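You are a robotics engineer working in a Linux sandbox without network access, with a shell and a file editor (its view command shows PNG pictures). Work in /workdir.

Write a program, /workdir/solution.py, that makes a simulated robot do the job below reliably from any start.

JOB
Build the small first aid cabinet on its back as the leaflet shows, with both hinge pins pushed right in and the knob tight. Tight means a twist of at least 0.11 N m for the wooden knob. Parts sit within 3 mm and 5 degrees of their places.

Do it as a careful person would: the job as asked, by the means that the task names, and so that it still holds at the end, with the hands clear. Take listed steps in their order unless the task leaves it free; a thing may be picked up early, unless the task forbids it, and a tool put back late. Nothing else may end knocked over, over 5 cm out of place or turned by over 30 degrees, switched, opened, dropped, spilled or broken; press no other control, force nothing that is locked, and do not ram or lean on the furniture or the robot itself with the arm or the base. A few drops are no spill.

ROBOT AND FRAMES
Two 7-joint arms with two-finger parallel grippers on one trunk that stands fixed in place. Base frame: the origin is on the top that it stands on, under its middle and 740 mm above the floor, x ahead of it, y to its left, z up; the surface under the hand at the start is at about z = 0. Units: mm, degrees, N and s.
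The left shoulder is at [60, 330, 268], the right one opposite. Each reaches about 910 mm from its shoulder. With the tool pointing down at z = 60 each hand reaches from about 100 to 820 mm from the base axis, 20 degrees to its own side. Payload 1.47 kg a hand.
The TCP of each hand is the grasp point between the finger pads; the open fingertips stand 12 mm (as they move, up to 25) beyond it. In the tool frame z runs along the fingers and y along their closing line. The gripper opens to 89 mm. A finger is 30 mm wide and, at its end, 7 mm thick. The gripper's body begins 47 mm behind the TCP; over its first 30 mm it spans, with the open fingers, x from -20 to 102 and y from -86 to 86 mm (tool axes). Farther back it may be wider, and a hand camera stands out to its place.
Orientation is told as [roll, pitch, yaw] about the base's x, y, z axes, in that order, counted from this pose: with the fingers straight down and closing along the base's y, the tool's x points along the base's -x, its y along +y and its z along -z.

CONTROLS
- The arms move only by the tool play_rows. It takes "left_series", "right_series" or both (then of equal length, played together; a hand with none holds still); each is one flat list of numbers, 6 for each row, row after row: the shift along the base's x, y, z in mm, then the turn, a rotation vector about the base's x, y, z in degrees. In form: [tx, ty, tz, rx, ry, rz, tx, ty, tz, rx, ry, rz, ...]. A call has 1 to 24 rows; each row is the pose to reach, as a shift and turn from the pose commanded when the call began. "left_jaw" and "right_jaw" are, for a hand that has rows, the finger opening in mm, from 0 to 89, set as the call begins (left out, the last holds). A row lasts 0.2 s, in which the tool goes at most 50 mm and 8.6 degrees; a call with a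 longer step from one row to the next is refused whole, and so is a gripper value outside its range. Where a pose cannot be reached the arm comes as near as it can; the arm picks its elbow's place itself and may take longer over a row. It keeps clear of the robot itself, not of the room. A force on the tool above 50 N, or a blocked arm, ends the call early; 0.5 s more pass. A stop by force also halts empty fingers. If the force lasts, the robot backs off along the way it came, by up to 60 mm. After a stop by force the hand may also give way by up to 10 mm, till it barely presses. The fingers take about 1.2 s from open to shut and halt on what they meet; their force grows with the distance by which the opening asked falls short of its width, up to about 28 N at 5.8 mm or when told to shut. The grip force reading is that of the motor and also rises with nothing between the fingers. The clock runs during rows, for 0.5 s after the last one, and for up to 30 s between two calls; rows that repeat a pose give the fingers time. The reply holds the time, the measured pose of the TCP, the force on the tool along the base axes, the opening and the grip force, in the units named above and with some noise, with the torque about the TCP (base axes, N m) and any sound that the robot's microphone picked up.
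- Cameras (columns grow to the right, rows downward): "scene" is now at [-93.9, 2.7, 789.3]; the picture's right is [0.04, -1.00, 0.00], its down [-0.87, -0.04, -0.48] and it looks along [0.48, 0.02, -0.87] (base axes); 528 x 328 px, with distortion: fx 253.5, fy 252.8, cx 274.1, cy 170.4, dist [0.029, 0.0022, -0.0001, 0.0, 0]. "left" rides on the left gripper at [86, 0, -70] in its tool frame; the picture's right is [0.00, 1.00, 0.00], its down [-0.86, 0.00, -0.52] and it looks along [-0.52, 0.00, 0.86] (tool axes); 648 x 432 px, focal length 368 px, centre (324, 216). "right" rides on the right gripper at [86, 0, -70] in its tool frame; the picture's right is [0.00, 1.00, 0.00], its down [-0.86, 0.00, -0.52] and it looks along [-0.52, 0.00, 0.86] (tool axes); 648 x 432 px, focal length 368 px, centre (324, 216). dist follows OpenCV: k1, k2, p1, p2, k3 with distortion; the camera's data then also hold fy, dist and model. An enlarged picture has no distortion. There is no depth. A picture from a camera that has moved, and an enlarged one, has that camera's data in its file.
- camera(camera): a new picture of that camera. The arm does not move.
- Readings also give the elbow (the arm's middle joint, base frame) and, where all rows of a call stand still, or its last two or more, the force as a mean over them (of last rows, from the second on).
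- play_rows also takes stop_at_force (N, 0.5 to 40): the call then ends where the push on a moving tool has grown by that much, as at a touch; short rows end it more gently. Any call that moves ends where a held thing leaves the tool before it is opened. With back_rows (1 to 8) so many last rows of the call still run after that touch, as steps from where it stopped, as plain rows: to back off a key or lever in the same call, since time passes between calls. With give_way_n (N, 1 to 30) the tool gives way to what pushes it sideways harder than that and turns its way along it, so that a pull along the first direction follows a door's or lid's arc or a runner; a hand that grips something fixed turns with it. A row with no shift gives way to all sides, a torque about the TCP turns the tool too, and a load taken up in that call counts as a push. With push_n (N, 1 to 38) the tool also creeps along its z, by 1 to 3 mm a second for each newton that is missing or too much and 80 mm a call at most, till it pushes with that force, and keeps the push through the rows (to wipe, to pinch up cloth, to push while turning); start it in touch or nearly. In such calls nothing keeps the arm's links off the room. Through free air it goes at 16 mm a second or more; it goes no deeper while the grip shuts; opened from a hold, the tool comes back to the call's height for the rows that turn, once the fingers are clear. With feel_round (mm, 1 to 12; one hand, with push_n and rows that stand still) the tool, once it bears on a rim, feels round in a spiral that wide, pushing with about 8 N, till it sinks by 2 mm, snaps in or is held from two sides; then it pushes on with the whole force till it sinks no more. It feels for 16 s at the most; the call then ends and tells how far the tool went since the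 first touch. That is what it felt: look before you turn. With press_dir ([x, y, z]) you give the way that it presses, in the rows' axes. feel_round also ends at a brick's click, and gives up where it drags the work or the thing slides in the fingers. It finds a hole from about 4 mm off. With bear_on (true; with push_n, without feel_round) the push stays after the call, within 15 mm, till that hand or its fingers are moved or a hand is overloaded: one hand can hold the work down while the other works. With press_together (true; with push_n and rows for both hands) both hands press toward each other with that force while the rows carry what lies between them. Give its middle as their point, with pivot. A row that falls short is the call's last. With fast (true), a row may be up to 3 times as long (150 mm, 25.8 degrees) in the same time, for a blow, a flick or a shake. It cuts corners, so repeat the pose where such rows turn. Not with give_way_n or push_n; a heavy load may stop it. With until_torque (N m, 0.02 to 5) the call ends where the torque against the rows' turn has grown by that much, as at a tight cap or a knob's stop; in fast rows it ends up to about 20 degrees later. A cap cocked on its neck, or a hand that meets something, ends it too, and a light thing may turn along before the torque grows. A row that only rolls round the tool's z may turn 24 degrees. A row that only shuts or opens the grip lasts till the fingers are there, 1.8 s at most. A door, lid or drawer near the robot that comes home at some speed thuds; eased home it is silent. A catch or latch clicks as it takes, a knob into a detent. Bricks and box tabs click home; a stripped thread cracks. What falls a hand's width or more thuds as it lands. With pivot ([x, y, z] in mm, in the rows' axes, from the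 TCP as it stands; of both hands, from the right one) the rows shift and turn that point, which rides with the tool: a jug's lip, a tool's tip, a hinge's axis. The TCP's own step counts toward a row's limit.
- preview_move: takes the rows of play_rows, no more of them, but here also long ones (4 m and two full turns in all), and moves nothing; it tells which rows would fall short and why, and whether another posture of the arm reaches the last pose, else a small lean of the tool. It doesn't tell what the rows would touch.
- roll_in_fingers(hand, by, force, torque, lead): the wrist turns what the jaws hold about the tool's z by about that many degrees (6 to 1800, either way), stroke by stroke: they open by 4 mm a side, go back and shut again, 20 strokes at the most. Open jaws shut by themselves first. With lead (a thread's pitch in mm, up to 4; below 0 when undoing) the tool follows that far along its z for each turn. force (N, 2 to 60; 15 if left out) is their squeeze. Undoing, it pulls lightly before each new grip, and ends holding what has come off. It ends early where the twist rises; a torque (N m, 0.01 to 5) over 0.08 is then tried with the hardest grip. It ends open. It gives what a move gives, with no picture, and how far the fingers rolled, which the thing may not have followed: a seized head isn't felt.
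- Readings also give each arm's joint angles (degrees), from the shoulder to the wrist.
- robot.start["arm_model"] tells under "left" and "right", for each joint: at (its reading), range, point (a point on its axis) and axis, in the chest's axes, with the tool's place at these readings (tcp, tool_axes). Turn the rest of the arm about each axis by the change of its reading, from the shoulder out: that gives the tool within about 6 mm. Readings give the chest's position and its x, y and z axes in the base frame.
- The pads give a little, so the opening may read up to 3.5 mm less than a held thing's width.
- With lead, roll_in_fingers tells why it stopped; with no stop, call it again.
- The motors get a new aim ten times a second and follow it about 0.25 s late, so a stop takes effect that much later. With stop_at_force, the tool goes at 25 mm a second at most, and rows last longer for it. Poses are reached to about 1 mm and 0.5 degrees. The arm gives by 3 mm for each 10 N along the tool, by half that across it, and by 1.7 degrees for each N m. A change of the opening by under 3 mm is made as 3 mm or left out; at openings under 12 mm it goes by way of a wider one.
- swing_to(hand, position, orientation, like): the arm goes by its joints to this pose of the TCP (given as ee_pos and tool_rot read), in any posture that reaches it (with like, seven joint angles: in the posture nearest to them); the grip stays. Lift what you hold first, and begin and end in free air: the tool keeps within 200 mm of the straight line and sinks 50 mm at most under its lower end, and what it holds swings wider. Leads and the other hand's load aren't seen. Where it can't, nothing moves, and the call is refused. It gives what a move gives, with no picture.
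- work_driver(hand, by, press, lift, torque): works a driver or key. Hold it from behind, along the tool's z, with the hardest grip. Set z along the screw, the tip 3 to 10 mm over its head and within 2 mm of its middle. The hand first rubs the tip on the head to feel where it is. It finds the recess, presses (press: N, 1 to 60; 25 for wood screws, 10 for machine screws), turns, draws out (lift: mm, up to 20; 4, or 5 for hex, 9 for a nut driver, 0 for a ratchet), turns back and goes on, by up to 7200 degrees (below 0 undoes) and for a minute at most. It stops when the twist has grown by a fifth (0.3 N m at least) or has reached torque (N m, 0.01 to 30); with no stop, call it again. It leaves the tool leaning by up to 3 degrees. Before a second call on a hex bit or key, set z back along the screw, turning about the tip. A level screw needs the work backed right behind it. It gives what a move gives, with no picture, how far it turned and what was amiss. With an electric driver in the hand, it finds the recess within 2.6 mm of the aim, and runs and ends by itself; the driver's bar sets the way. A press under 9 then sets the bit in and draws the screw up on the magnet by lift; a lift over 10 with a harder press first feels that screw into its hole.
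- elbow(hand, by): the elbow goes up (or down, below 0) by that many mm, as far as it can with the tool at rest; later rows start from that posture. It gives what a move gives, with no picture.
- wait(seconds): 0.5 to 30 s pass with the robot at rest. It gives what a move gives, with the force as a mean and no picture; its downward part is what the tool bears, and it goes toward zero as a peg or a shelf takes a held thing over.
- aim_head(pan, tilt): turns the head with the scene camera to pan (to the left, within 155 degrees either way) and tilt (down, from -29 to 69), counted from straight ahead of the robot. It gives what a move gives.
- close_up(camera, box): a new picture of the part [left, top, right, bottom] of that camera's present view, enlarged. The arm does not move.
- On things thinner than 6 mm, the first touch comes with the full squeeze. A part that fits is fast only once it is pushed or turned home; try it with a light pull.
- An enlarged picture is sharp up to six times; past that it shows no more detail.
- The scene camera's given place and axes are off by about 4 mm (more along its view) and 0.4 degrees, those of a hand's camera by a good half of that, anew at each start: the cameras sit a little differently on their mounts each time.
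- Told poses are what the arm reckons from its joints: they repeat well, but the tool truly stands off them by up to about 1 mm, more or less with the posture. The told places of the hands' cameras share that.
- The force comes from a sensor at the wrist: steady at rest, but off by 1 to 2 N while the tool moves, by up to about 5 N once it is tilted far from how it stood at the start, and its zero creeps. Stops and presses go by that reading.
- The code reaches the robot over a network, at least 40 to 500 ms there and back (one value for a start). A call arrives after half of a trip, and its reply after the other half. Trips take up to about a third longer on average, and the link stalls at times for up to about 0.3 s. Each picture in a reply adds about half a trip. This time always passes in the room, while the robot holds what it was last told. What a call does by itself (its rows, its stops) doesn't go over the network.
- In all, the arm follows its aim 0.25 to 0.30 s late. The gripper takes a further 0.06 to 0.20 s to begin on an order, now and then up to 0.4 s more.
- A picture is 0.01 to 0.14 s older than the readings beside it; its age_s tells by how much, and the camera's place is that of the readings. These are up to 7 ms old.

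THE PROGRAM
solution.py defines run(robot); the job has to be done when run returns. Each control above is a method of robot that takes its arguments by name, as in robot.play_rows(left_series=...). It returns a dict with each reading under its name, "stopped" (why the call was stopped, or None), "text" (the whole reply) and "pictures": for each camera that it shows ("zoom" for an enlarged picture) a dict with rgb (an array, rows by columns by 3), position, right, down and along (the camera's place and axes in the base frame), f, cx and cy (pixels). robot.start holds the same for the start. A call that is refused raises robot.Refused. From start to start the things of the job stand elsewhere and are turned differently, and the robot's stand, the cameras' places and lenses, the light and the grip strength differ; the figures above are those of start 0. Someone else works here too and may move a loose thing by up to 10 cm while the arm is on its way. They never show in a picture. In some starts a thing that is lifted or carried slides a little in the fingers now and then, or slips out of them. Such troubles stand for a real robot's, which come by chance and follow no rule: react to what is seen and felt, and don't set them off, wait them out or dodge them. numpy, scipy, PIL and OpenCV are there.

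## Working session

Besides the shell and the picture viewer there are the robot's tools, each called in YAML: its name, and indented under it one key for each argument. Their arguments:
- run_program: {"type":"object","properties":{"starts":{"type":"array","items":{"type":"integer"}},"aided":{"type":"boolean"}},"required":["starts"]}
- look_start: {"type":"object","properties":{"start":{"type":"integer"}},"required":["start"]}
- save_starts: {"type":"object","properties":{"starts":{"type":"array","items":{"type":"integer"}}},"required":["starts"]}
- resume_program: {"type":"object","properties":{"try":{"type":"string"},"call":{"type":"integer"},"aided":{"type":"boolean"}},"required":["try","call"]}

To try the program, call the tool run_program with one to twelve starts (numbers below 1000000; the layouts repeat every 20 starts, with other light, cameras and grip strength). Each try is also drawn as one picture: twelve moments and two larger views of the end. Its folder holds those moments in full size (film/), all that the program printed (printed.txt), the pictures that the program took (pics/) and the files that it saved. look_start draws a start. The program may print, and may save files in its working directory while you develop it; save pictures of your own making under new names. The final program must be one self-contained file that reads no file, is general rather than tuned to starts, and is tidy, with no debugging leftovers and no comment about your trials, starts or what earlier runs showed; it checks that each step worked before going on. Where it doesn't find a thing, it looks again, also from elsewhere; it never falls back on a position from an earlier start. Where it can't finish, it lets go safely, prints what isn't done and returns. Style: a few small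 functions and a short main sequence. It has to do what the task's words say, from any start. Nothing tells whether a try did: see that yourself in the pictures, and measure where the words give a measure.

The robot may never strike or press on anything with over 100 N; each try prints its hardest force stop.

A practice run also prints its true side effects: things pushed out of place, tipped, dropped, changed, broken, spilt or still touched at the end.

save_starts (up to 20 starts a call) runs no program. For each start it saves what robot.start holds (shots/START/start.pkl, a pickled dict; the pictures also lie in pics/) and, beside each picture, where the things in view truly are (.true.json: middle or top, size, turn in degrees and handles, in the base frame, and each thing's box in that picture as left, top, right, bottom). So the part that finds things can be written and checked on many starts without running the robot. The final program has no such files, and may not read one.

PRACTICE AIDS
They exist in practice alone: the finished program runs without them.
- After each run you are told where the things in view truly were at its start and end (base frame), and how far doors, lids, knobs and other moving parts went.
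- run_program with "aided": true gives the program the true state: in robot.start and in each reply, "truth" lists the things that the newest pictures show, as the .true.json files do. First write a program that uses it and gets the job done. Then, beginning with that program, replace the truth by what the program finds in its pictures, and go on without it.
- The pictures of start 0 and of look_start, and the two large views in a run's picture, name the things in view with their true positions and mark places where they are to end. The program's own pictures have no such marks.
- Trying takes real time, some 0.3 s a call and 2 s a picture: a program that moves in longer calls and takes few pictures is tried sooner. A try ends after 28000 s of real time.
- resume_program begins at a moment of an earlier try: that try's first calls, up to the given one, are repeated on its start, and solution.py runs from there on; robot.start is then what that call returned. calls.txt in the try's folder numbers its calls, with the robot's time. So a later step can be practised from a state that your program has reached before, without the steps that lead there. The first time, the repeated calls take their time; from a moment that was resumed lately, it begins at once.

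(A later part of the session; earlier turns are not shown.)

run_program:
  starts: [8,16,20,21,22,23,24,26,29,31]
  aided: true

```text
start 8: the program ran to its end; ended at 1665 s after 785 calls; force stops 0; side effects: none; picture: runs/035_start8/film.png
truly, at the start (base frame, mm): cabinet back panel middle [372.0, 39.0, 6.0], turned -90.0 degrees; hinge side middle [354.0, 293.0, 47.0], turned -166.0 degrees; plain side middle [366.0, 244.0, 41.0], turned -166.0 degrees; end board middle [313.0, 457.0, 46.0], turned -76.0 degrees; grooved shelf middle [334.0, 372.0, 42.0], turned -76.0 degrees; end board middle [323.0, 414.0, 46.0], turned -76.0 degrees; grooved shelf middle [345.0, 329.0, 42.0], turned -76.0 degrees; divider middle [374.0, -434.0, 30.0], turned 0.0 degrees; guard rail middle [131.0, 41.0, 6.0], turned 18.0 degrees; guard rail middle [192.0, -95.0, 6.0], turned 6.0 degrees; guard rail middle [211.0, 90.0, 6.0], turned -7.0 degrees; glazed cabinet door middle [365.0, -249.0, 30.0], turned 177.0 degrees; hinge pin middle [234.0, -434.0, 13.0], turned -90.0 degrees; hinge pin middle [279.0, -434.0, 13.0], turned -90.0 degrees; wooden knob middle [547.0, -395.0, 15.0], turned -52.0 degrees; red knob middle [305.0, 565.0, 16.0], turned -90.0 degrees
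truly, at the end (base frame, mm): cabinet back panel middle [373.0, 37.0, 6.0], turned -89.0 degrees; hinge side middle [283.0, 36.0, 46.0], turned -89.0 degrees; plain side middle [456.0, 39.0, 40.0], turned 91.0 degrees; end board middle [375.0, -88.0, 45.0], turned -89.0 degrees; grooved shelf middle [373.0, -4.0, 41.0], turned 91.0 degrees; end board middle [371.0, 164.0, 45.0], turned -89.0 degrees; grooved shelf middle [372.0, 80.0, 41.0], turned -89.0 degrees; divider middle [373.0, 38.0, 37.0], turned 91.0 degrees; guard rail middle [371.0, 137.0, 72.0], turned 91.0 degrees; guard rail middle [372.0, 54.0, 72.0], turned -89.0 degrees; guard rail middle [373.0, -30.0, 72.0], turned 91.0 degrees; glazed cabinet door middle [366.0, 37.0, 90.0], turned -89.0 degrees; hinge pin middle [278.0, -92.0, 84.0], turned -89.0 degrees; wooden knob middle [443.0, 38.0, 105.0], turned -136.0 degrees; pin block middle [320.0, -434.0, 8.0], turned -90.0 degrees; board stand middle [340.0, 350.0, 15.0], turned -76.0 degrees
824 TROUBLE the rail slipped out of the fingers
end 1663.7 145 pics

start 16: the program ran to its end; ended at 2961 s after 1774 calls; force stops 0; side effects: none; picture: runs/035_start16/film.png
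truly, at the start (base frame, mm): cabinet back panel middle [392.0, 34.0, 6.0], turned -96.0 degrees; hinge side middle [334.0, 290.0, 47.0], turned -174.0 degrees; plain side middle [339.0, 240.0, 41.0], turned -174.0 degrees; end board middle [317.0, 459.0, 46.0], turned -84.0 degrees; grooved shelf middle [326.0, 371.0, 42.0], turned -84.0 degrees; end board middle [321.0, 415.0, 46.0], turned -84.0 degrees; grooved shelf middle [330.0, 327.0, 42.0], turned -84.0 degrees; divider middle [323.0, -438.0, 30.0], turned 0.0 degrees; guard rail middle [132.0, 8.0, 6.0], turned -15.0 degrees; guard rail middle [193.0, -103.0, 6.0], turned 5.0 degrees; guard rail middle [240.0, 72.0, 6.0], turned 4.0 degrees; glazed cabinet door middle [373.0, -250.0, 30.0], turned 180.0 degrees; hinge pin middle [228.0, -438.0, 13.0], turned -90.0 degrees; wooden knob middle [432.0, -385.0, 15.0], turned -77.0 degrees; board stand middle [328.0, 349.0, 15.0], turned -84.0 degrees; leaflet middle [629.0, 20.0, 133.0], turned -90.0 degrees
truly, at the end (base frame, mm): cabinet back panel middle [392.0, 36.0, 6.0], turned -96.0 degrees; hinge side middle [303.0, 45.0, 46.0], turned -96.0 degrees; plain side middle [475.0, 28.0, 40.0], turned 84.0 degrees; end board middle [380.0, -90.0, 45.0], turned -96.0 degrees; grooved shelf middle [388.0, -6.0, 41.0], turned 84.0 degrees; grooved shelf middle [397.0, 78.0, 41.0], turned -95.0 degrees; divider middle [392.0, 35.0, 37.0], turned 84.0 degrees; guard rail middle [403.0, 135.0, 72.0], turned 84.0 degrees; guard rail middle [394.0, 52.0, 72.0], turned -96.0 degrees; guard rail middle [386.0, -32.0, 72.0], turned 84.0 degrees; glazed cabinet door middle [385.0, 36.0, 90.0], turned -96.0 degrees; hinge pin middle [322.0, 106.0, 95.0], turned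 82.0 degrees; wooden knob middle [432.0, -385.0, 15.0], turned -77.0 degrees; pin block middle [267.0, -438.0, 8.0], turned -90.0 degrees; board stand middle [328.0, 349.0, 15.0], turned -84.0 degrees; red knob middle [305.0, 565.0, 16.0], turned -90.0 degrees
1332 TROUBLE the hinge pin does not get through
1346 TROUBLE the hinge pin does not get through
1464 TROUBLE the hinge pin is not where it was seen
1842 TROUBLE no hinge pin is to be seen
2249 TROUBLE no hinge pin is to be seen
2693 TROUBLE the hinge pin is not where it was seen
2914 TROUBLE no hinge pin is to be seen
2959 TROUBLE no hand can bring the hinge pin from where it lies
2959 TROUBLE no hand can bring the hinge pin from where it lies
Stopped: no hand can bring the hinge pin from where it lies. Not done: hinge pin, knob.
end 2959.3 357 pics

start 20: the program ran to its end; ended at 1997 s after 1175 calls; force stops 0; side effects: none; picture: runs/035_start20/film.png
truly, at the start (base frame, mm): cabinet back panel middle [387.0, 39.0, 6.0], turned -91.0 degrees; hinge side middle [363.0, 278.0, 47.0], turned -169.0 degrees; plain side middle [372.0, 228.0, 41.0], turned -169.0 degrees; end board middle [331.0, 444.0, 46.0], turned -79.0 degrees; grooved shelf middle [348.0, 358.0, 42.0], turned -79.0 degrees; end board middle [339.0, 401.0, 46.0], turned -79.0 degrees; grooved shelf middle [356.0, 314.0, 42.0], turned -79.0 degrees; divider middle [341.0, -396.0, 30.0], turned 6.0 degrees; guard rail middle [178.0, 117.0, 6.0], turned -2.0 degrees; guard rail middle [135.0, -24.0, 6.0], turned -3.0 degrees; guard rail middle [265.0, 73.0, 6.0], turned -1.0 degrees; glazed cabinet door middle [360.0, -238.0, 30.0], turned 180.0 degrees; hinge pin middle [202.0, -409.0, 13.0], turned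 -84.0 degrees; hinge pin middle [247.0, -405.0, 13.0], turned -84.0 degrees; wooden knob middle [587.0, -291.0, 15.0], turned -122.0 degrees; leaflet middle [629.0, 20.0, 133.0], turned -90.0 degrees
truly, at the end (base frame, mm): cabinet back panel middle [388.0, 38.0, 6.0], turned -91.0 degrees; hinge side middle [298.0, 40.0, 46.0], turned -91.0 degrees; plain side middle [471.0, 36.0, 40.0], turned 89.0 degrees; grooved shelf middle [387.0, -4.0, 41.0], turned 89.0 degrees; grooved shelf middle [389.0, 80.0, 41.0], turned -91.0 degrees; divider middle [388.0, 39.0, 37.0], turned 89.0 degrees; guard rail middle [388.0, 54.0, 72.0], turned 89.0 degrees; guard rail middle [390.0, 138.0, 72.0], turned -91.0 degrees; guard rail middle [386.0, -30.0, 72.0], turned 89.0 degrees; glazed cabinet door middle [381.0, 38.0, 90.0], turned -91.0 degrees; hinge pin middle [295.0, 304.0, 5.0], turned 104.0 degrees; wooden knob middle [587.0, -291.0, 15.0], turned -122.0 degrees; pin block middle [288.0, -401.0, 8.0], turned -84.0 degrees; board stand middle [352.0, 336.0, 15.0], turned -79.0 degrees; red knob middle [305.0, 565.0, 16.0], turned -90.0 degrees; short glazing bead middle [415.0, 560.0, 9.0], turned -90.0 degrees
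609 TROUBLE the fingers missed the rail
891 TROUBLE no hand can bring the rail from where it lies
934 TROUBLE no hand can bring the rail from where it lies
980 TROUBLE no hand can bring the rail from where it lies
1025 TROUBLE no hand can bring the rail from where it lies
1437 TROUBLE the hinge pin is not where it was seen
1514 TROUBLE the hinge pin is not where it was seen
1648 TROUBLE the hinge pin is not in its place
1724 TROUBLE no hand can bring the hinge pin from where it lies
1755 TROUBLE no hand can bring the hinge pin from where it lies
1789 TROUBLE no hand can bring the hinge pin from where it lies
1991 TROUBLE the hinge pin is not in its place
1991 TROUBLE the hinge pin is not in its place
Stopped: the hinge pin is not in its place. Not done: hinge pin, knob.
end 1994.9 220 pics

start 21: the program ran to its end; ended at 1436 s after 700 calls; force stops 0; side effects: none; picture: runs/035_start21/film.png
truly, at the start (base frame, mm): cabinet back panel middle [404.0, -43.0, 6.0], turned -89.0 degrees; hinge side middle [305.0, 206.0, 47.0], turned 166.0 degrees; plain side middle [293.0, 157.0, 41.0], turned 166.0 degrees; end board middle [346.0, 370.0, 46.0], turned -104.0 degrees; grooved shelf middle [325.0, 285.0, 42.0], turned -104.0 degrees; end board middle [336.0, 328.0, 46.0], turned -104.0 degrees; grooved shelf middle [314.0, 242.0, 42.0], turned -104.0 degrees; divider middle [329.0, -495.0, 30.0], turned 13.0 degrees; guard rail middle [149.0, 13.0, 6.0], turned -9.0 degrees; guard rail middle [154.0, -185.0, 6.0], turned -1.0 degrees; guard rail middle [263.0, -49.0, 6.0], turned 12.0 degrees; glazed cabinet door middle [367.0, -316.0, 30.0], turned -178.0 degrees; hinge pin middle [236.0, -517.0, 13.0], turned -77.0 degrees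; wooden knob middle [495.0, -521.0, 15.0], turned -89.0 degrees; door rest middle [368.0, -323.0, 9.0], turned 2.0 degrees; leaflet middle [629.0, -80.0, 133.0], turned -90.0 degrees
truly, at the end (base frame, mm): cabinet back panel middle [404.0, -45.0, 6.0], turned -89.0 degrees; hinge side middle [314.0, -48.0, 46.0], turned -89.0 degrees; plain side middle [487.0, -43.0, 40.0], turned 91.0 degrees; end board middle [407.0, -171.0, 45.0], turned -88.0 degrees; grooved shelf middle [405.0, -87.0, 41.0], turned 92.0 degrees; end board middle [401.0, 81.0, 45.0], turned -88.0 degrees; grooved shelf middle [403.0, -3.0, 41.0], turned -88.0 degrees; divider middle [404.0, -44.0, 37.0], turned 91.0 degrees; guard rail middle [404.0, -29.0, 72.0], turned 92.0 degrees; guard rail middle [402.0, 55.0, 72.0], turned -88.0 degrees; guard rail middle [406.0, -113.0, 72.0], turned -88.0 degrees; glazed cabinet door middle [396.0, -46.0, 90.0], turned -89.0 degrees; hinge pin middle [310.0, -176.0, 84.0], turned -87.0 degrees; hinge pin middle [303.0, 80.0, 84.0], turned 90.0 degrees; wooden knob middle [474.0, -44.0, 105.0], turned -172.0 degrees; red knob middle [305.0, 465.0, 16.0], turned -90.0 degrees
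797 TROUBLE no hand can bring the rail from where it lies
end 1434.4 144 pics

start 22: the program ran to its end; ended at 1478 s after 709 calls; force stops 0; side effects: none; picture: runs/035_start22/film.png
truly, at the start (base frame, mm): cabinet back panel middle [400.0, 5.0, 6.0], turned -96.0 degrees; hinge side middle [321.0, 252.0, 47.0], turned -176.0 degrees; plain side middle [324.0, 201.0, 41.0], turned -176.0 degrees; end board middle [310.0, 421.0, 46.0], turned -86.0 degrees; grooved shelf middle [316.0, 333.0, 42.0], turned -86.0 degrees; end board middle [313.0, 377.0, 46.0], turned -86.0 degrees; grooved shelf middle [318.0, 289.0, 42.0], turned -86.0 degrees; divider middle [286.0, -448.0, 30.0], turned 21.0 degrees; guard rail middle [160.0, 69.0, 6.0], turned 13.0 degrees; guard rail middle [177.0, -116.0, 6.0], turned -21.0 degrees; guard rail middle [233.0, 75.0, 6.0], turned -3.0 degrees; glazed cabinet door middle [371.0, -275.0, 30.0], turned 179.0 degrees; wooden knob middle [385.0, -442.0, 15.0], turned -107.0 degrees; leaflet middle [632.0, -15.0, 133.0], turned -90.0 degrees; door rest middle [371.0, -282.0, 9.0], turned -1.0 degrees; board stand middle [317.0, 311.0, 15.0], turned -86.0 degrees
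truly, at the end (base frame, mm): cabinet back panel middle [400.0, 6.0, 6.0], turned -96.0 degrees; hinge side middle [311.0, 15.0, 46.0], turned -96.0 degrees; plain side middle [483.0, -3.0, 40.0], turned 84.0 degrees; end board middle [386.0, -120.0, 45.0], turned -96.0 degrees; grooved shelf middle [395.0, -36.0, 41.0], turned 84.0 degrees; end board middle [414.0, 131.0, 45.0], turned -96.0 degrees; grooved shelf middle [405.0, 48.0, 41.0], turned -96.0 degrees; divider middle [400.0, 6.0, 37.0], turned 84.0 degrees; guard rail middle [402.0, 21.0, 72.0], turned 84.0 degrees; guard rail middle [411.0, 105.0, 72.0], turned -96.0 degrees; guard rail middle [393.0, -62.0, 72.0], turned 84.0 degrees; glazed cabinet door middle [394.0, 5.0, 90.0], turned -96.0 degrees; wooden knob middle [471.0, -3.0, 105.0], turned 160.0 degrees; red knob middle [305.0, 515.0, 16.0], turned -90.0 degrees; pin block middle [232.0, -468.0, 8.0], turned -69.0 degrees; short glazing bead middle [415.0, 510.0, 9.0], turned -90.0 degrees
1408 TROUBLE the knob does not come tight
end 1476.4 146 pics

start 23: the program ran to its end; ended at 2135 s after 1108 calls; force stops 0; side effects: none; picture: runs/035_start23/film.png
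truly, at the start (base frame, mm): cabinet back panel middle [373.0, 38.0, 6.0], turned -94.0 degrees; hinge side middle [284.0, 301.0, 47.0], turned 169.0 degrees; plain side middle [275.0, 251.0, 41.0], turned 169.0 degrees; end board middle [315.0, 468.0, 46.0], turned -101.0 degrees; grooved shelf middle [299.0, 381.0, 42.0], turned -101.0 degrees; end board middle [307.0, 424.0, 46.0], turned -101.0 degrees; grooved shelf middle [291.0, 338.0, 42.0], turned -101.0 degrees; divider middle [361.0, -428.0, 30.0], turned 5.0 degrees; guard rail middle [144.0, 46.0, 6.0], turned 16.0 degrees; guard rail middle [200.0, -75.0, 6.0], turned 0.0 degrees; guard rail middle [239.0, -36.0, 6.0], turned 3.0 degrees; glazed cabinet door middle [367.0, -247.0, 30.0], turned -176.0 degrees; wooden knob middle [505.0, -426.0, 15.0], turned -114.0 degrees; door rest middle [368.0, -254.0, 9.0], turned 4.0 degrees; leaflet middle [626.0, 76.0, 133.0], turned -91.0 degrees; board stand middle [295.0, 360.0, 15.0], turned -101.0 degrees
truly, at the end (base frame, mm): cabinet back panel middle [373.0, 39.0, 6.0], turned -94.0 degrees; hinge side middle [284.0, 45.0, 46.0], turned -94.0 degrees; plain side middle [457.0, 33.0, 40.0], turned 86.0 degrees; grooved shelf middle [371.0, -3.0, 41.0], turned 86.0 degrees; grooved shelf middle [377.0, 81.0, 41.0], turned -94.0 degrees; divider middle [374.0, 40.0, 37.0], turned 86.0 degrees; guard rail middle [381.0, 139.0, 72.0], turned 86.0 degrees; guard rail middle [375.0, 55.0, 72.0], turned -94.0 degrees; guard rail middle [368.0, -28.0, 72.0], turned -94.0 degrees; glazed cabinet door middle [366.0, 38.0, 90.0], turned -94.0 degrees; hinge pin middle [287.0, 174.0, 84.0], turned 84.0 degrees; wooden knob middle [443.0, 33.0, 105.0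], turned 153.0 degrees; pin block middle [306.0, -433.0, 8.0], turned -85.0 degrees; board stand middle [295.0, 367.0, 15.0], turned -99.0 degrees; red knob middle [305.0, 565.0, 16.0], turned -90.0 degrees; short glazing bead middle [415.0, 560.0, 9.0], turned -90.0 degrees
746 TROUBLE no hand can bring the rail from where it lies
858 TROUBLE no hand can bring the rail from where it lies
902 TROUBLE no hand can bring the rail from where it lies
942 TROUBLE no hand can bring the rail from where it lies
1449 TROUBLE the hinge pin is not in its place
1537 TROUBLE the hinge pin is not where it was seen
1713 TROUBLE the hinge pin is not in its place
1877 TROUBLE the fingers missed the knob
end 2133.2 212 pics

start 24: the program ran to its end; ended at 1472 s after 740 calls; force stops 0; side effects: none; picture: runs/035_start24/film.png
truly, at the start (base frame, mm): cabinet back panel middle [381.0, -75.0, 6.0], turned -92.0 degrees; hinge side middle [295.0, 208.0, 47.0], turned 163.0 degrees; plain side middle [280.0, 160.0, 41.0], turned 163.0 degrees; end board middle [345.0, 370.0, 46.0], turned -107.0 degrees; grooved shelf middle [319.0, 286.0, 42.0], turned -107.0 degrees; end board middle [332.0, 328.0, 46.0], turned -107.0 degrees; grooved shelf middle [306.0, 244.0, 42.0], turned -107.0 degrees; divider middle [303.0, -513.0, 30.0], turned -3.0 degrees; guard rail middle [145.0, -48.0, 6.0], turned -9.0 degrees; guard rail middle [188.0, -230.0, 6.0], turned -2.0 degrees; guard rail middle [224.0, -59.0, 6.0], turned -1.0 degrees; glazed cabinet door middle [367.0, -344.0, 30.0], turned -179.0 degrees; wooden knob middle [593.0, -488.0, 15.0], turned -67.0 degrees; door rest middle [367.0, -350.0, 9.0], turned 1.0 degrees; board stand middle [312.0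, 265.0, 15.0], turned -107.0 degrees; leaflet middle [629.0, -80.0, 133.0], turned -90.0 degrees
truly, at the end (base frame, mm): cabinet back panel middle [381.0, -75.0, 6.0], turned -92.0 degrees; hinge side middle [291.0, -72.0, 46.0], turned -92.0 degrees; plain side middle [464.0, -77.0, 40.0], turned 88.0 degrees; end board middle [377.0, -201.0, 45.0], turned -92.0 degrees; grooved shelf middle [379.0, -117.0, 41.0], turned 88.0 degrees; end board middle [386.0, 52.0, 45.0], turned -92.0 degrees; grooved shelf middle [383.0, -32.0, 41.0], turned -92.0 degrees; divider middle [381.0, -75.0, 37.0], turned 88.0 degrees; guard rail middle [381.0, -59.0, 72.0], turned -92.0 degrees; guard rail middle [384.0, 25.0, 72.0], turned -92.0 degrees; guard rail middle [379.0, -142.0, 72.0], turned -92.0 degrees; glazed cabinet door middle [374.0, -76.0, 90.0], turned -92.0 degrees; hinge pin middle [279.0, -200.0, 84.0], turned -91.0 degrees; hinge pin middle [289.0, 56.0, 84.0], turned 88.0 degrees; wooden knob middle [451.0, -79.0, 105.0], turned -155.0 degrees; red knob middle [305.0, 465.0, 16.0], turned -90.0 degrees
893 TROUBLE the door does not lie flat
end 1469.5 147 pics

start 26: the program ran to its end; ended at 1426 s after 668 calls; force stops 0; side effects: none; picture: runs/035_start26/film.png
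truly, at the start (base frame, mm): cabinet back panel middle [399.0, 52.0, 6.0], turned -81.0 degrees; hinge side middle [398.0, 303.0, 47.0], turned -180.0 degrees; plain side middle [398.0, 252.0, 41.0], turned -180.0 degrees; end board middle [396.0, 472.0, 46.0], turned -90.0 degrees; grooved shelf middle [397.0, 384.0, 42.0], turned -90.0 degrees; end board middle [397.0, 428.0, 46.0], turned -90.0 degrees; grooved shelf middle [397.0, 340.0, 42.0], turned -90.0 degrees; divider middle [355.0, -398.0, 30.0], turned 13.0 degrees; guard rail middle [176.0, 169.0, 6.0], turned 11.0 degrees; guard rail middle [186.0, -141.0, 6.0], turned -4.0 degrees; guard rail middle [222.0, -31.0, 6.0], turned 1.0 degrees; glazed cabinet door middle [374.0, -242.0, 30.0], turned -178.0 degrees; hinge pin middle [218.0, -429.0, 13.0], turned -77.0 degrees; hinge pin middle [262.0, -419.0, 13.0], turned -77.0 degrees; wooden knob middle [486.0, -386.0, 15.0], turned -99.0 degrees; door rest middle [375.0, -249.0, 9.0], turned 2.0 degrees
truly, at the end (base frame, mm): cabinet back panel middle [398.0, 53.0, 6.0], turned -81.0 degrees; hinge side middle [310.0, 40.0, 46.0], turned -81.0 degrees; plain side middle [481.0, 66.0, 40.0], turned 99.0 degrees; end board middle [418.0, -71.0, 45.0], turned -81.0 degrees; grooved shelf middle [405.0, 12.0, 41.0], turned 99.0 degrees; end board middle [379.0, 178.0, 45.0], turned -81.0 degrees; grooved shelf middle [392.0, 95.0, 41.0], turned -81.0 degrees; divider middle [399.0, 53.0, 37.0], turned 99.0 degrees; guard rail middle [396.0, 69.0, 72.0], turned 99.0 degrees; guard rail middle [383.0, 152.0, 72.0], turned -81.0 degrees; guard rail middle [409.0, -13.0, 72.0], turned -81.0 degrees; glazed cabinet door middle [391.0, 52.0, 90.0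], turned -81.0 degrees; wooden knob middle [468.0, 64.0, 105.0], turned -173.0 degrees; pin block middle [303.0, -410.0, 8.0], turned -78.0 degrees; board stand middle [397.0, 362.0, 15.0], turned -90.0 degrees; red knob middle [305.0, 565.0, 16.0], turned -90.0 degrees
end 1423.3 140 pics

start 29: the program ran to its end; ended at 1614 s after 807 calls; force stops 0; side effects: none; picture: runs/035_start29/film.png
truly, at the start (base frame, mm): cabinet back panel middle [367.0, 45.0, 6.0], turned -88.0 degrees; hinge side middle [339.0, 307.0, 47.0], turned 168.0 degrees; plain side middle [328.0, 257.0, 41.0], turned 168.0 degrees; end board middle [373.0, 472.0, 46.0], turned -102.0 degrees; grooved shelf middle [355.0, 386.0, 42.0], turned -102.0 degrees; end board middle [364.0, 429.0, 46.0], turned -102.0 degrees; grooved shelf middle [346.0, 343.0, 42.0], turned -102.0 degrees; divider middle [367.0, -418.0, 30.0], turned -13.0 degrees; guard rail middle [141.0, 31.0, 6.0], turned 10.0 degrees; guard rail middle [193.0, -109.0, 6.0], turned 2.0 degrees; guard rail middle [239.0, 28.0, 6.0], turned 4.0 degrees; glazed cabinet door middle [360.0, -238.0, 30.0], turned 180.0 degrees; hinge pin middle [231.0, -387.0, 13.0], turned -103.0 degrees; hinge pin middle [275.0, -397.0, 13.0], turned -103.0 degrees; wooden knob middle [496.0, -374.0, 15.0], turned -109.0 degrees; leaflet middle [633.0, 37.0, 133.0], turned -90.0 degrees
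truly, at the end (base frame, mm): cabinet back panel middle [367.0, 47.0, 6.0], turned -88.0 degrees; hinge side middle [277.0, 44.0, 46.0], turned -88.0 degrees; plain side middle [450.0, 49.0, 40.0], turned 92.0 degrees; end board middle [370.0, -79.0, 45.0], turned -88.0 degrees; grooved shelf middle [368.0, 5.0, 41.0], turned 92.0 degrees; end board middle [363.0, 173.0, 45.0], turned -88.0 degrees; grooved shelf middle [366.0, 89.0, 41.0], turned -88.0 degrees; divider middle [367.0, 47.0, 37.0], turned 92.0 degrees; guard rail middle [366.0, 62.0, 72.0], turned 92.0 degrees; guard rail middle [364.0, 146.0, 72.0], turned -88.0 degrees; guard rail middle [369.0, -22.0, 72.0], turned 92.0 degrees; glazed cabinet door middle [359.0, 45.0, 90.0], turned -88.0 degrees; wooden knob middle [436.0, 48.0, 105.0], turned 179.0 degrees; pin block middle [316.0, -406.0, 8.0], turned -103.0 degrees; board stand middle [351.0, 365.0, 15.0], turned -102.0 degrees; red knob middle [305.0, 565.0, 16.0], turned -90.0 degrees
807 TROUBLE no hand can bring the rail from where it lies
855 TROUBLE no hand can bring the rail from where it lies
897 TROUBLE no hand can bring the rail from where it lies
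939 TROUBLE no hand can bring the rail from where it lies
983 TROUBLE no hand can bring the rail from where it lies
end 1613.5 155 pics

start 31: the program ran to its end; ended at 846 s after 464 calls; force stops 0; side effects: none; picture: runs/035_start31/film.png
truly, at the start (base frame, mm): cabinet back panel middle [386.0, -49.0, 6.0], turned -95.0 degrees; hinge side middle [337.0, 201.0, 47.0], turned -167.0 degrees; plain side middle [348.0, 152.0, 41.0], turned -167.0 degrees; end board middle [300.0, 367.0, 46.0], turned -77.0 degrees; grooved shelf middle [319.0, 281.0, 42.0], turned -77.0 degrees; end board middle [310.0, 324.0, 46.0], turned -77.0 degrees; grooved shelf middle [329.0, 238.0, 42.0], turned -77.0 degrees; divider middle [241.0, -483.0, 30.0], turned 12.0 degrees; guard rail middle [191.0, 9.0, 6.0], turned 19.0 degrees; guard rail middle [162.0, -207.0, 6.0], turned -18.0 degrees; guard rail middle [250.0, -52.0, 6.0], turned 1.0 degrees; glazed cabinet door middle [366.0, -327.0, 30.0], turned 178.0 degrees; wooden knob middle [365.0, -497.0, 15.0], turned -84.0 degrees; board stand middle [324.0, 259.0, 15.0], turned -77.0 degrees; leaflet middle [629.0, -80.0, 133.0], turned -90.0 degrees; door rest middle [366.0, -334.0, 9.0], turned -2.0 degrees
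truly, at the end (base frame, mm): cabinet back panel middle [386.0, -49.0, 6.0], turned -95.0 degrees; hinge side middle [296.0, -41.0, 46.0], turned -95.0 degrees; plain side middle [469.0, -55.0, 40.0], turned 85.0 degrees; end board middle [375.0, -174.0, 45.0], turned -95.0 degrees; grooved shelf middle [382.0, -90.0, 41.0], turned 85.0 degrees; end board middle [396.0, 78.0, 45.0], turned -95.0 degrees; grooved shelf middle [389.0, -6.0, 41.0], turned -95.0 degrees; divider middle [385.0, -48.0, 37.0], turned 85.0 degrees; guard rail middle [388.0, -32.0, 72.0], turned 85.0 degrees; guard rail middle [394.0, 51.0, 72.0], turned -95.0 degrees; guard rail middle [206.0, -52.0, 6.0], turned 1.0 degrees; glazed cabinet door middle [366.0, -327.0, 30.0], turned 178.0 degrees; wooden knob middle [365.0, -497.0, 15.0], turned -84.0 degrees; red knob middle [305.0, 465.0, 16.0], turned -90.0 degrees; short glazing bead middle [415.0, 460.0, 9.0], turned -90.0 degrees; short glazing bead middle [415.0, 505.0, 9.0], turned -90.0 degrees
832 TROUBLE no hand can bring the rail from where it lies
833 TROUBLE the right hand does not get up
834 TROUBLE the right hand does not get up
835 TROUBLE the right hand does not get up
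836 TROUBLE the right hand does not get up
836 TROUBLE the right hand does not get up
837 TROUBLE the right hand does not get up
838 TROUBLE the right hand does not get up
838 TROUBLE the right hand does not get up
Stopped: the right hand does not get up. Not done: rail, door, hinge pin, hinge pin, knob.
839 TROUBLE the right hand does not get up
840 TROUBLE the right hand does not get up
841 TROUBLE the right hand does not get up
842 TROUBLE the right hand does not get up
843 TROUBLE the right hand does not get up
844 TROUBLE the right hand does not get up
845 TROUBLE the right hand does not get up
846 TROUBLE the right hand does not get up
846 TROUBLE the right hand does not get up
The hands are not put aside: the right hand does not get up.
end 845.8 101 pics
```

```bash
cd /workdir/dev; W=250 ./lg 35 16 1230 1350 | grep -v cand | tail -75
```

```text
 1230.9 r n=3 goal [330. -440. 300. 0. 0. -90.] err [0.7 -0.3 0. -0. -0.1 -0.1] F [0.1 0.1 -0.2] M [-0.04 0. -0.01] w 19.5 q7 -109.6 
 1232.9 r n=1 {'right_jaw': 89.0} goal [329.7 -440.7 300. 0. -0.1 -90.1] err [-0.1 -0. -0.1 0. 0. -0.] F [0.1 0.2 -0.2] M [-0.04 0.01 0.] w 88.8 q7 -109.6 
 1236.4 r n=13 goal [393.11 52.86 401.16 0. 21. -90.] err [-0.83 -0.51 0.37 -0.14 -0.1 0.09] F [-0.2 0.6 -0.6] M [-0.07 -0.05 0.] w 88.8 q7 -54.7 
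 1237.8 r n=3 goal [393.11 52.86 401.16 0. 21. -90.] err [0.8 0.09 0.03 -0.04 0. 0.09] F [-0.4 0.5 -0.7] M [-0.06 -0.06 -0.02] w 88.8 q7 -55.2 
 1237.8 PIC 125 right [393.2 52.1 400.9 0. 21. -89.9]
 1237.8 >> hunt right hinge pin
 1243.3 r n=1 {'right_jaw': 89.0} goal [393.2 52.1 400.9 0. 21. -89.9] err [0. 0. 0. 0. 0. -0.] F [-0.4 0.5 -0.7] M [-0.05 -0.07 -0.02] w 88.8 q7 -55.2 
 1247.5 r n=15 goal [226.6 -457.82 213.25 0. 21. -90.] err [0.16 -0.4 -0.21 0.4 0.3 -0.] F [-0.2 0.3 -0.6] M [-0.03 -0.04 -0.01] w 88.8 q7 -127.5 
 1248.8 r n=3 goal [226.6 -457.82 213.25 0. 21. -90.] err [0.12 1. -0.11 -0.23 -0.3 -0.19] F [-0.3 0.3 -0.7] M [-0.02 -0.06 -0.01] w 88.8 q7 -126.9 
 1248.8 PIC 126 right [227.6 -457.9 213.1 -0.3 20.7 -90.2]
 1253.4 r n=1 {'right_jaw': 89.0} goal [227.6 -457.9 213.1 -0.3 20.7 -90.2] err [-0. 0. 0. -0. -0. 0.] F [-0.4 0.3 -0.5] M [-0.03 -0.07 -0.02] w 88.8 q7 -126.9 
 1256.9 r n=13 goal [214.96 -450.72 190. 0. 21. -180.] err [0.69 -0.42 0.05 0.36 0.1 0.09] F [0. -0.1 -0.2] M [-0.01 -0.02 0.02] w 88.8 q7 -56.9 
 1258.7 r n=3 goal [214.96 -450.72 165.87 0. 21. -180.] err [-0.71 0.38 0.08 -0.37 0.1 0.19] F [0.1 -0.1 -0.1] M [0. -0.02 0.02] w 88.8 q7 -32.5 
 1258.7 PIC 127 right [215.6 -451.1 166.2 -0.3 21.1 -179.8]
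 1258.7 FIT hunt PIN pic 127 moved [-0.26 1.44 3.25 -0. -1.04 1.22] like 0.95 -> [226.91 -450.12 13.58 -0.26 -9.1 -88.76]
 1258.7 >> take right hinge pin
 1260.3 r n=1 goal [215.6 -451.1 190. -0.3 21.1 -179.8] err [0.02 -0.5 0.22 0.14 -0.1 -0.09] F [0. -0.1 0.] M [0. -0.02 0.01] w 88.8 q7 -30.3 
 1263.6 r n=13 goal [227.81 -474.18 190. 0.26 9.1 91.24] err [-0.58 0.12 0.31 0.05 -0. -0.04] F [0.4 -0.2 -0.2] M [0.01 0.05 -0.01] w 88.8 q7 49.6 
 1265.4 r n=5 goal [227.81 -474.18 103.52 0.26 9.1 91.24] err [0.98 0.39 0.13 0.12 -0. 0.16] F [0.4 -0.2 -0.2] M [0.01 0.05 0.] w 88.8 q7 52.1 
 1267.8 r n=1 {'right_jaw': 22.0} goal [227.4 -473.2 103.5 0.4 9.1 91.4] err [-0.1 0. -0.02 -0.1 0. -0.] F [0.3 -0.2 -0.3] M [0.01 0.04 0.] w 22.1 q7 52.1 
 1267.8 PIC 128 right [227.4 -473.3 103.5 0.3 9.1 91.4]
 1267.8 FIT straddle PIN pic 128 moved [0.65 -0.06 -0.01 -0. 0. -2.93] like 0.84 -> [226.86 -450.76 13.67 0.21 -9.1 -91.72]
 1269.9 r n=3 goal [226.4 -456.66 90.57 -0.21 9.1 88.28] err [-0.82 -0.52 -0.72 -0.29 -0.1 0.02] F [0.3 -0.2 -0.2] M [0.01 0.03 0.] w 22.1 q7 80.0 
 1274.2 r n=13 touch=6 goal [226.84 -466.3 35.69 -0.5 9. 88.3] err [0.23 0.15 0.45 0.12 0.2 -0.1] F [0.4 -0.2 -0.2] M [0. 0.05 -0.01] w 22.1 q7 107.2 
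 1275.8 r n=1 {'right_jaw': 0.0} goal [226.7 -466. 36.1 -0.4 9.2 88.2] err [0.1 0. 0.02 -0. 0. -0.] F [0.4 -0.1 0.] M [0. 0.05 -0.01] w 12.0 q7 107.2 
 1277.7 r n=6 touch=15 goal [226.73 -469.26 60.64 -0. 0.1 88.2] err [0.06 -0.07 0.46 0.1 -0.3 -0.] F [0.3 0.2 -0.5] M [-0.05 0.05 0.01] w 12.0 q7 94.8 
 1283.8 r n=23 touch=4 goal [290.47 -355.87 60.89 0.05 -0.06 86.34] err [-0.56 0.43 -0.79 0.15 0.06 -0.04] F [0.3 -0.2 -0.6] M [0.01 0.02 0.01] w 12.0 q7 124.9 
 1290.0 r n=23 touch=4 goal [354.06 -242.62 60.56 0.03 0.08 84.47] err [0.08 -0.63 0.75 -0.23 0.22 0.33] F [0.1 0. -0.6] M [-0.02 0.01 0.] w 12.0 q7 139.4 
 1291.9 r n=5 touch=4 goal [365.71 -221.93 60.64 0. 0.1 84.14] err [0.23 0.03 -0.94 -0.1 -0.2 -0.34] F [0. 0. -0.5] M [-0.02 -0.02 0.] w 12.0 q7 139.8 
 1296.0 r n=14 touch=4 goal [365.71 -221.93 136.64 0. 0.1 84.14] err [0.13 0.02 0.26 0.2 0.2 0.16] F [0.1 0. -0.6] M [-0.03 0.01 0.] w 12.0 q7 141.7 
 1302.1 r n=23 touch=4 goal [316.11 -101.82 136.67 0.02 0.12 84.16] err [-0.12 0.4 -0.37 0.18 0.18 0.14] F [0.1 0. -0.4] M [-0.02 0.01 0.] w 12.0 q7 155.2 
 1303.7 r n=4 touch=4 goal [309.35 -85.46 136.64 0. 0.1 84.14] err [-0.32 -0.18 0.36 -0.2 -0.2 -0.44] F [0.2 0.2 -0.5] M [-0.04 0.01 0.01] w 12.0 q7 157.1 
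 1309.1 r n=23 touch=4 goal [312.08 -59.45 136.74 -0.06 0.04 -148.25] err [0.02 -0.31 0.26 -0.04 -0.14 -0.05] F [0.3 0.2 -0.5] M [-0.03 0.04 0.01] w 12.0 q7 45.0 
 1311.9 r n=10 touch=4 goal [313.13 -48.67 136.64 0. 0.1 -95.86] err [0.2 0.29 -0.74 -0.1 0. 0.06] F [0.2 0.1 -0.5] M [-0.01 0.02 0.01] w 11.5 q7 0.3 
 1318.1 r n=23 touch=4 goal [312. 80.81 136.3 -0.05 0.1 -95.83] err [-0.27 -0.22 0.7 -0.05 0. 0.03] F [0.1 0.2 -0.7] M [-0.03 0.02 0.01] w 11.5 q7 5.7 
 1320.9 r n=20 touch=4 goal [310.78 192.83 136.64 0. 0.1 -95.86] err [64.6 8.46 0.57 0.3 0.2 0.06] F [0.2 0.1 -0.7] M [-0.03 0.01 0.] w 11.5 q7 16.0 right hand out of reach, approached as far as the arm can: row 9 (row 9: joint 1 at its end (1 is at 
 1321.9 r n=12 touch=4 goal [310.78 192.83 136.64 0. 0.1 -95.86] err [64.12 8.31 0.67 0.3 0.1 0.06] F [0.1 0.1 -0.6] M [-0.03 0. 0.01] w 11.5 q7 16.3 right hand out of reach, approached as far as the arm can: row 1 (row 1: joint 1 at its end (1 is at
 1322.8 r n=12 touch=4 goal [310.78 192.83 136.64 0. 0.1 -95.86] err [63.72 9.27 0.27 0.3 0.7 -0.44] F [0. 0.1 -0.5] M [-0.02 0. 0.01] w 11.5 q7 16.8 right hand out of reach, approached as far as the arm can: row 1 (row 1: joint 1 at its end (1 is at
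 1323.8 r n=12 touch=4 goal [310.78 192.83 136.64 0. 0.1 -95.86] err [64.02 9.3 0.17 0.3 0.6 -0.44] F [0.1 0.1 -0.6] M [-0.02 0.01 0.01] w 11.5 q7 16.8 right hand out of reach, approached as far as the arm can: row 1 (row 1: joint 1 at its end (1 is 
 1324.7 r n=12 touch=4 goal [310.78 192.83 136.64 0. 0.1 -95.86] err [63.09 9.51 1.17 0.3 0.6 -0.34] F [-0.3 0.2 -0.8] M [-0.04 -0.04 0.01] w 11.5 q7 16.6 right hand out of reach, approached as far as the arm can: row 1 (row 1: joint 1 at its end (1 
 1325.7 r n=12 touch=4 goal [310.78 192.83 136.64 0. 0.1 -95.86] err [63. 10.41 1.07 0.3 0.6 -0.44] F [0.2 0.1 -0.6] M [-0.01 0.02 0.01] w 11.5 q7 16.6 right hand out of reach, approached as far as the arm can: row 1 (row 1: joint 1 at its end (1 is 
 1326.6 r n=12 touch=4 goal [310.78 192.83 136.64 0. 0.1 -95.86] err [61.89 10.39 1.27 0.3 0.6 -0.44] F [0.1 0.1 -0.6] M [-0.02 0. 0.01] w 11.5 q7 16.6 right hand out of reach, approached as far as the arm can: row 1 (row 1: joint 1 at its end (1 is 
 1327.6 r n=12 touch=4 goal [310.78 192.83 136.64 0. 0.1 -95.86] err [61.99 11.41 0.87 0.3 0.6 -0.44] F [0.2 0.1 -0.6] M [-0.02 0.01 0.01] w 11.5 q7 16.4 right hand out of reach, approached as far as the arm can: row 1 (row 1: joint 1 at its end (1 i
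 1328.5 r n=12 touch=4 goal [310.78 192.83 136.64 0. 0.1 -95.86] err [61.9 11.3 0.87 0.3 0.6 -0.44] F [0.2 0.1 -0.5] M [-0.03 0.02 0.] w 11.5 q7 16.4 right hand out of reach, approached as far as the arm can: row 1 (row 1: joint 1 at its end (1 is at
 1329.4 r n=12 touch=4 goal [310.78 192.83 136.64 0. 0.1 -95.86] err [61.19 11.33 1.47 0.21 0.8 -0.64] F [0.1 0.1 -0.6] M [-0.02 0. 0.] w 11.5 q7 16.7 right hand out of reach, approached as far as the arm can: row 1 (row 1: joint 1 at its end (1 is a
 1330.4 r n=12 touch=4 goal [310.78 192.83 136.64 0. 0.1 -95.86] err [61.27 12.54 1.67 0.31 0.8 -0.64] F [0.2 0.2 -0.5] M [-0.04 0.02 0.] w 11.5 q7 16.5 right hand out of reach, approached as far as the arm can: row 1 (row 1: joint 1 at its end (1 is
 1331.3 r n=12 touch=4 goal [310.78 192.83 136.64 0. 0.1 -95.86] err [60.19 12.23 1.76 0.21 1.3 -1.14] F [0.2 0.1 -0.6] M [-0.01 0.01 0.] w 11.5 q7 17.1 right hand out of reach, approached as far as the arm can: row 1 (row 1: joint 1 at its end (1 is
 1332.3 r n=12 touch=4 goal [310.78 192.83 136.64 0. 0.1 -95.86] err [59.97 13.41 2.66 0.21 1.3 -1.14] F [0.1 0.2 -0.6] M [-0.03 -0.01 0.] w 11.5 q7 17.0 right hand out of reach, approached as far as the arm can: row 1 (row 1: joint 1 at its end (1 i
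 1332.3 TROUBLE the hinge pin does not get through
 1333.2 r n=12 touch=4 goal [310.78 192.83 136.64 0. 0.1 -95.86] err [59.89 13.2 2.36 0.21 1.3 -1.14] F [0. 0.1 -0.6] M [-0.04 -0.02 0.] w 11.5 q7 17.0 right hand out of reach, approached as far as the arm can: row 1 (row 1: joint 1 at its end (1 is 
 1334.2 r n=12 touch=4 goal [310.78 192.83 136.64 0. 0.1 -95.86] err [59.16 14.44 2.06 0.21 1.3 -1.14] F [0.1 0.1 -0.6] M [-0.02 0. 0.] w 11.5 q7 16.8 right hand out of reach, approached as far as the arm can: row 1 (row 1: joint 1 at its end (1 is a
 1335.1 r n=12 touch=4 goal [310.78 192.83 136.64 0. 0.1 -95.86] err [59.18 14.24 2.06 0.21 1.3 -1.14] F [0.1 0.1 -0.6] M [-0.03 0. 0.] w 11.5 q7 16.9 right hand out of reach, approached as far as the arm can: row 1 (row 1: joint 1 at its end (1 is a
 1336.1 r n=12 touch=4 goal [310.78 192.83 136.64 0. 0.1 -95.86] err [59.18 14.24 2.06 0.21 1.3 -1.14] F [0.1 0.2 -0.6] M [-0.03 0. 0.01] w 11.5 q7 16.9 right hand out of reach, approached as far as the arm can: row 1 (row 1: joint 1 at its end (1 is
 1337.0 r n=12 touch=4 goal [310.78 192.83 136.64 0. 0.1 -95.86] err [57.99 15.12 2.86 0.21 1.3 -1.14] F [0.1 0.3 -0.5] M [-0.04 0. 0.] w 11.5 q7 16.7 right hand out of reach, approached as far as the arm can: row 1 (row 1: joint 1 at its end (1 is a
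 1338.0 r n=11 touch=4 goal [310.78 192.83 136.64 0. 0.1 -95.86] err [58.22 14.84 2.76 0.23 1.8 -1.64] F [0.2 0.1 -0.6] M [-0.03 0.02 0.] w 11.5 q7 17.3 right hand out of reach, approached as far as the arm can: row 1 (row 1: joint 1 at its end (1 is
 1339.0 r n=12 touch=4 goal [310.78 192.83 136.64 0. 0.1 -95.86] err [57.07 16.23 2.96 0.23 1.8 -1.64] F [0.2 0.1 -0.6] M [-0.03 0.01 0.] w 11.5 q7 17.1 right hand out of reach, approached as far as the arm can: row 1 (row 1: joint 1 at its end (1 is
 1340.0 r n=11 touch=4 goal [310.78 192.83 136.64 0. 0.1 -95.86] err [57.19 16.04 2.96 0.23 1.8 -1.64] F [0.1 0.2 -0.6] M [-0.04 0. 0.] w 11.5 q7 17.2 right hand out of reach, approached as far as the arm can: row 1 (row 1: joint 1 at its end (1 is a
 1341.0 r n=11 touch=4 goal [310.78 192.83 136.64 0. 0.1 -95.86] err [56.33 17.56 2.86 0.23 1.8 -1.64] F [0.2 0.2 -0.6] M [-0.04 0.02 0.01] w 11.5 q7 17.0 right hand out of reach, approached as far as the arm can: row 1 (row 1: joint 1 at its end (1 
 1342.0 r n=11 touch=4 goal [310.78 192.83 136.64 0. 0.1 -95.86] err [56.17 17.14 3.56 0.23 1.9 -1.64] F [0.2 0.2 -0.6] M [-0.04 0.02 0.01] w 11.5 q7 17.0 right hand out of reach, approached as far as the arm can: row 1 (row 1: joint 1 at its end (1 
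 1342.9 r n=11 touch=4 goal [310.78 192.83 136.64 0. 0.1 -95.86] err [56.25 18.26 3.46 0.24 1.9 -2.14] F [0.2 0.3 -0.7] M [-0.06 0.02 0.01] w 11.5 q7 17.3 right hand out of reach, approached as far as the arm can: row 1 (row 1: joint 1 at its end (1 
 1343.9 r n=11 touch=4 goal [310.78 192.83 136.64 0. 0.1 -95.86] err [55.05 18.24 3.46 0.24 1.8 -2.14] F [0.2 0.1 -0.6] M [-0.02 0.01 0.] w 11.5 q7 17.3 right hand out of reach, approached as far as the arm can: row 1 (row 1: joint 1 at its end (1 is
 1344.8 r n=11 touch=4 goal [310.78 192.83 136.64 0. 0.1 -95.86] err [55.19 17.85 3.36 0.25 2.4 -2.14] F [0. 0.2 -0.6] M [-0.04 -0.01 0.] w 11.5 q7 17.4 right hand out of reach, approached as far as the arm can: row 1 (row 1: joint 1 at its end (1 is
 1345.8 r n=11 touch=4 goal [310.78 192.83 136.64 0. 0.1 -95.86] err [55.06 19.14 4.36 0.25 2.4 -2.14] F [0.2 0.2 -0.5] M [-0.03 0.01 0.] w 11.5 q7 17.3 right hand out of reach, approached as far as the arm can: row 1 (row 1: joint 1 at its end (1 is
 1345.8 TROUBLE the hinge pin does not get through
 1347.9 r n=23 touch=5 goal [324.2 136.1 20. 0.2 2.5 -98.] err [-4.43 2.14 97.89 0.42 -0. -0.4] F [-0.2 0.1 0.3] M [-0.05 0.03 0.] w 11.5 q7 20.9 STOP6 by as much as was asked; the commanded pose now lies on the row's line, as far along as the tool g
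 1349.3 r n=1 {'right_jaw': 19.5} goal [326. 136. 118. 0.6 2.5 -98.4] err [-0.02 0.2 -0.1 0. -0. -0.1] F [0.2 0.2 -0.2] M [-0.04 0.01 0.01] w 19.5 q7 20.9 
```

```bash
cd /workdir/dev; W=300 ./lg 35 31 790 835 | grep -v cand | tail -42
```

```text
 791.1 PROBE left rail True 5 [-1.5 0.35 0.08]
 791.1 offset rail [-1.5 0.35 6.7 0.1 0.3 0.08] insert
 792.6 l n=4 touch=8 goal [386.6 -31.5 88.7 -0.1 -0.6 175.5] err [-0.7 0.34 3.11 0.1 0.3 0.] F [-0.9 0.1 6.7] M [0.09 -0.05 0.01] w 12.0 q7 3.8 
 792.6 offset rail [-0.69 -0.02 -0.9 0. -0. 0.08] insert
 794.1 l n=1 {'left_jaw': 20.0} goal [387.3 -31.9 91.8 0. -0.3 175.5] err [0.21 -0.18 -0.1 0. 0. -0.] F [0.1 -0.4 0.6] M [0.05 0.01 0.01] w 19.9 q7 3.8 
 796.0 l n=6 goal [387.41 -31.72 151.7 0. -0.3 175.5] err [0.7 0.03 -3. 0. 0. -0.] F [0. -0.4 0.2] M [0.06 0. 0.01] w 19.9 q7 6.4 
 796.0 >> check left rail
 797.5 l n=1 {'left_jaw': 60.0} goal [386.7 -31.7 148.7 0. -0.3 175.5] err [-0. -0. -0.1 0. 0. -0.] F [0. -0.3 0.2] M [0.04 0.01 0.] w 60.0 q7 6.4 
 799.0 l n=4 goal [381.99 -91.52 168.6 0. -0.3 175.5] err [-0.38 -0.35 0.6 0. 0. -0.] F [0.1 -0.7 0.8] M [0.1 0.01 0.01] w 60.0 q7 13.9 
 799.0 PIC 98 left [382.4 -91.2 169.2 0. -0.3 175.5]
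 799.0 FIT refit joined pic 98 moved [0.17 -0.07 0.7 -0.02 -0.03 0.04] like 0.83 -> [387.05 -48.08 12.71 -0.02 -0.03 -94.54]
 799.0 FIT check RAIL pic 98 moved [-0. 0.04 -0.14 0. 0.01 0.] like 0.00 -> [388.32 -32.1 77.87 0. 0.01 -4.53]
 799.0 LIKE RAIL 98 0.99
 800.2 l n=1 goal [382.4 -91.2 190. 0. -0.3 175.5] err [0.13 -0.39 -0.3 -0. 0. -0.] F [0. -0.5 0.2] M [0.07 0.01 0.01] w 60.0 q7 14.2 
 803.9 l n=14 goal [330. 440. 300. 0. 0. 90.] err [0. 0.4 0. -0.1 -0.1 -0.3] F [0.3 -0.6 0.3] M [0.08 0.03 0.01] w 60.0 q7 -118.2 
 805.1 l n=3 goal [330. 440. 300. 0. 0. 90.] err [-0.4 0.3 0. -0.1 -0.3 -0.2] F [0.4 -0.5 0.4] M [0.07 0.05 0.01] w 60.0 q7 -118.1 
 805.1 >> find right rail
 806.0 r n=1 {'right_jaw': 89.0} goal [329.8 -439.4 300.7 0.1 -0.2 -90.] err [0. -0. 0. -0. -0. 0.] F [-0.1 0.3 -0.4] M [-0.06 -0.01 -0.01] w 88.8 q7 -110.7 
 809.3 r n=12 goal [189.94 0.38 328.06 0. 21. -90.] err [-0.22 -0.54 -0.04 0.34 -0.2 -0.09] F [0. 0.4 0.2] M [-0.05 0. 0.01] w 88.8 q7 -65.2 
 810.6 r n=3 goal [189.94 0.38 328.06 0. 21. -90.] err [0.2 0.56 -0.31 -0.31 0.1 0.28] F [0.2 -0.2 -0.2] M [0.04 0.03 0.02] w 88.8 q7 -66.3 
 810.6 PIC 99 right [190.5 0.3 327.7 -0.2 21.1 -89.7]
 815.1 r n=12 goal [330. -440. 300. 0. 0. -90.] err [0.8 -0.5 0.3 0. 0.2 -0.4] F [0. 0.3 -0.3] M [-0.06 0.01 0.] w 88.8 q7 -110.3 
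 816.4 r n=3 goal [330. -440. 300. 0. 0. -90.] err [-0.5 0.7 0.5 0.1 0.1 0.1] F [0. 0. -0.4] M [-0.01 0.01 0.] w 88.8 q7 -110.5 
 816.4 >> rake rail
 819.7 r n=11 goal [222.07 -32.2 190. 17. 0. -89.21] err [-0. -0.62 -0.75 -0.1 -0.26 0.19] F [0.1 0.2 0.] M [-0.02 0. 0.] w 88.8 q7 -58.3 
 821.4 r n=5 goal [222.07 -32.2 92.56 17. 0. -89.21] err [0.3 0.18 0.83 -0.2 0. 0.01] F [0. 0.3 0.] M [-0.04 0.01 -0.01] w 88.8 q7 -59.6 
 823.3 r n=1 {'right_jaw': 22.0} goal [222. -32.5 93.4 16.8 0. -89.2] err [0.1 -0.03 -0.1 -0. 0. 0.] F [-0.1 0.3 0.] M [-0.04 -0.01 -0.01] w 21.6 q7 -59.6 
 823.3 PIC 100 right [222. -32.6 93.3 16.8 0. -89.2]
 823.3 FIT straddle RAIL pic 100 moved [-1.23 0.82 -0.08 -0.01 0. 0.18] like 0.81 -> [249.58 -53.06 11.86 -0.01 0. 90.97]
 824.9 r n=3 goal [224.45 -53.48 82.9 17.01 -0. -89.03] err [0.02 0.06 -0.33 0.39 -0.05 -0.16] F [0. 0.3 -0.3] M [-0.05 0. -0.01] w 21.6 q7 -61.3 
 828.2 r n=13 touch=6 goal [240.69 -53.23 30.01 17.4 0. -89.2] err [-0.74 -0.61 -0.34 -0. 0.03 0.1] F [0. 0.3 -0.3] M [-0.04 0. 0.] w 21.6 q7 -68.8 
 831.9 r n=12 touch=6 goal [190.2 -53.19 29.5 17.4 0. -89.1] err [0.28 4.65 -0.51 0. -0.03 -0.1] F [0.2 0. -0.1] M [-0.01 0.02 0.] w 22.1 q7 -67.6 right hand out of reach, approached as far as the arm can: row 11 (row 11: the arm would meet the robot's body; short by 4.0 mm and 0.0 degrees)
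 831.9 TROUBLE no hand can bring the rail from where it lies
 832.8 r n=4 goal [194.8 -53.4 190. 17.4 0. -89.2] err [-0.2 -47.72 -152.3 -0. 0. 0.] F [0.2 0.2 0.] M [-0.02 0.03 -0.01] w 21.6 q7 -67.6 right hand out of reach, approached as far as the arm can: row 1 (row 1: the arm would meet the robot's body; short by 40.0 mm and 0.0 degrees)
 832.8 TROUBLE the right hand does not get through
 832.8 TROUBLE the right hand does not get up
 833.7 r n=4 goal [194.8 -53.2 190. 17.4 0. -89.2] err [0.1 -47.73 -152.3 -0. 0. 0.] F [0.1 -0.1 -0.1] M [0.01 0.01 0.] w 21.6 q7 -67.6 right hand out of reach, approached as far as the arm can: row 1 (row 1: the arm would meet the robot's body; short by 40.0 mm and 0.0 degrees)
 833.7 TROUBLE the right hand does not get through
 833.7 TROUBLE the right hand does not get up
 834.6 r n=4 goal [194.8 -53.3 190. 17.4 0. -89.2] err [0. -47.73 -152.3 -0. 0. 0.] F [0.2 0.1 -0.2] M [-0.01 0.01 -0.01] w 21.6 q7 -67.6 right hand out of reach, approached as far as the arm can: row 1 (row 1: the arm would meet the robot's body; short by 40.0 mm and 0.0 degrees)
 834.6 TROUBLE the right hand does not get through
 834.6 TROUBLE the right hand does not get up
```

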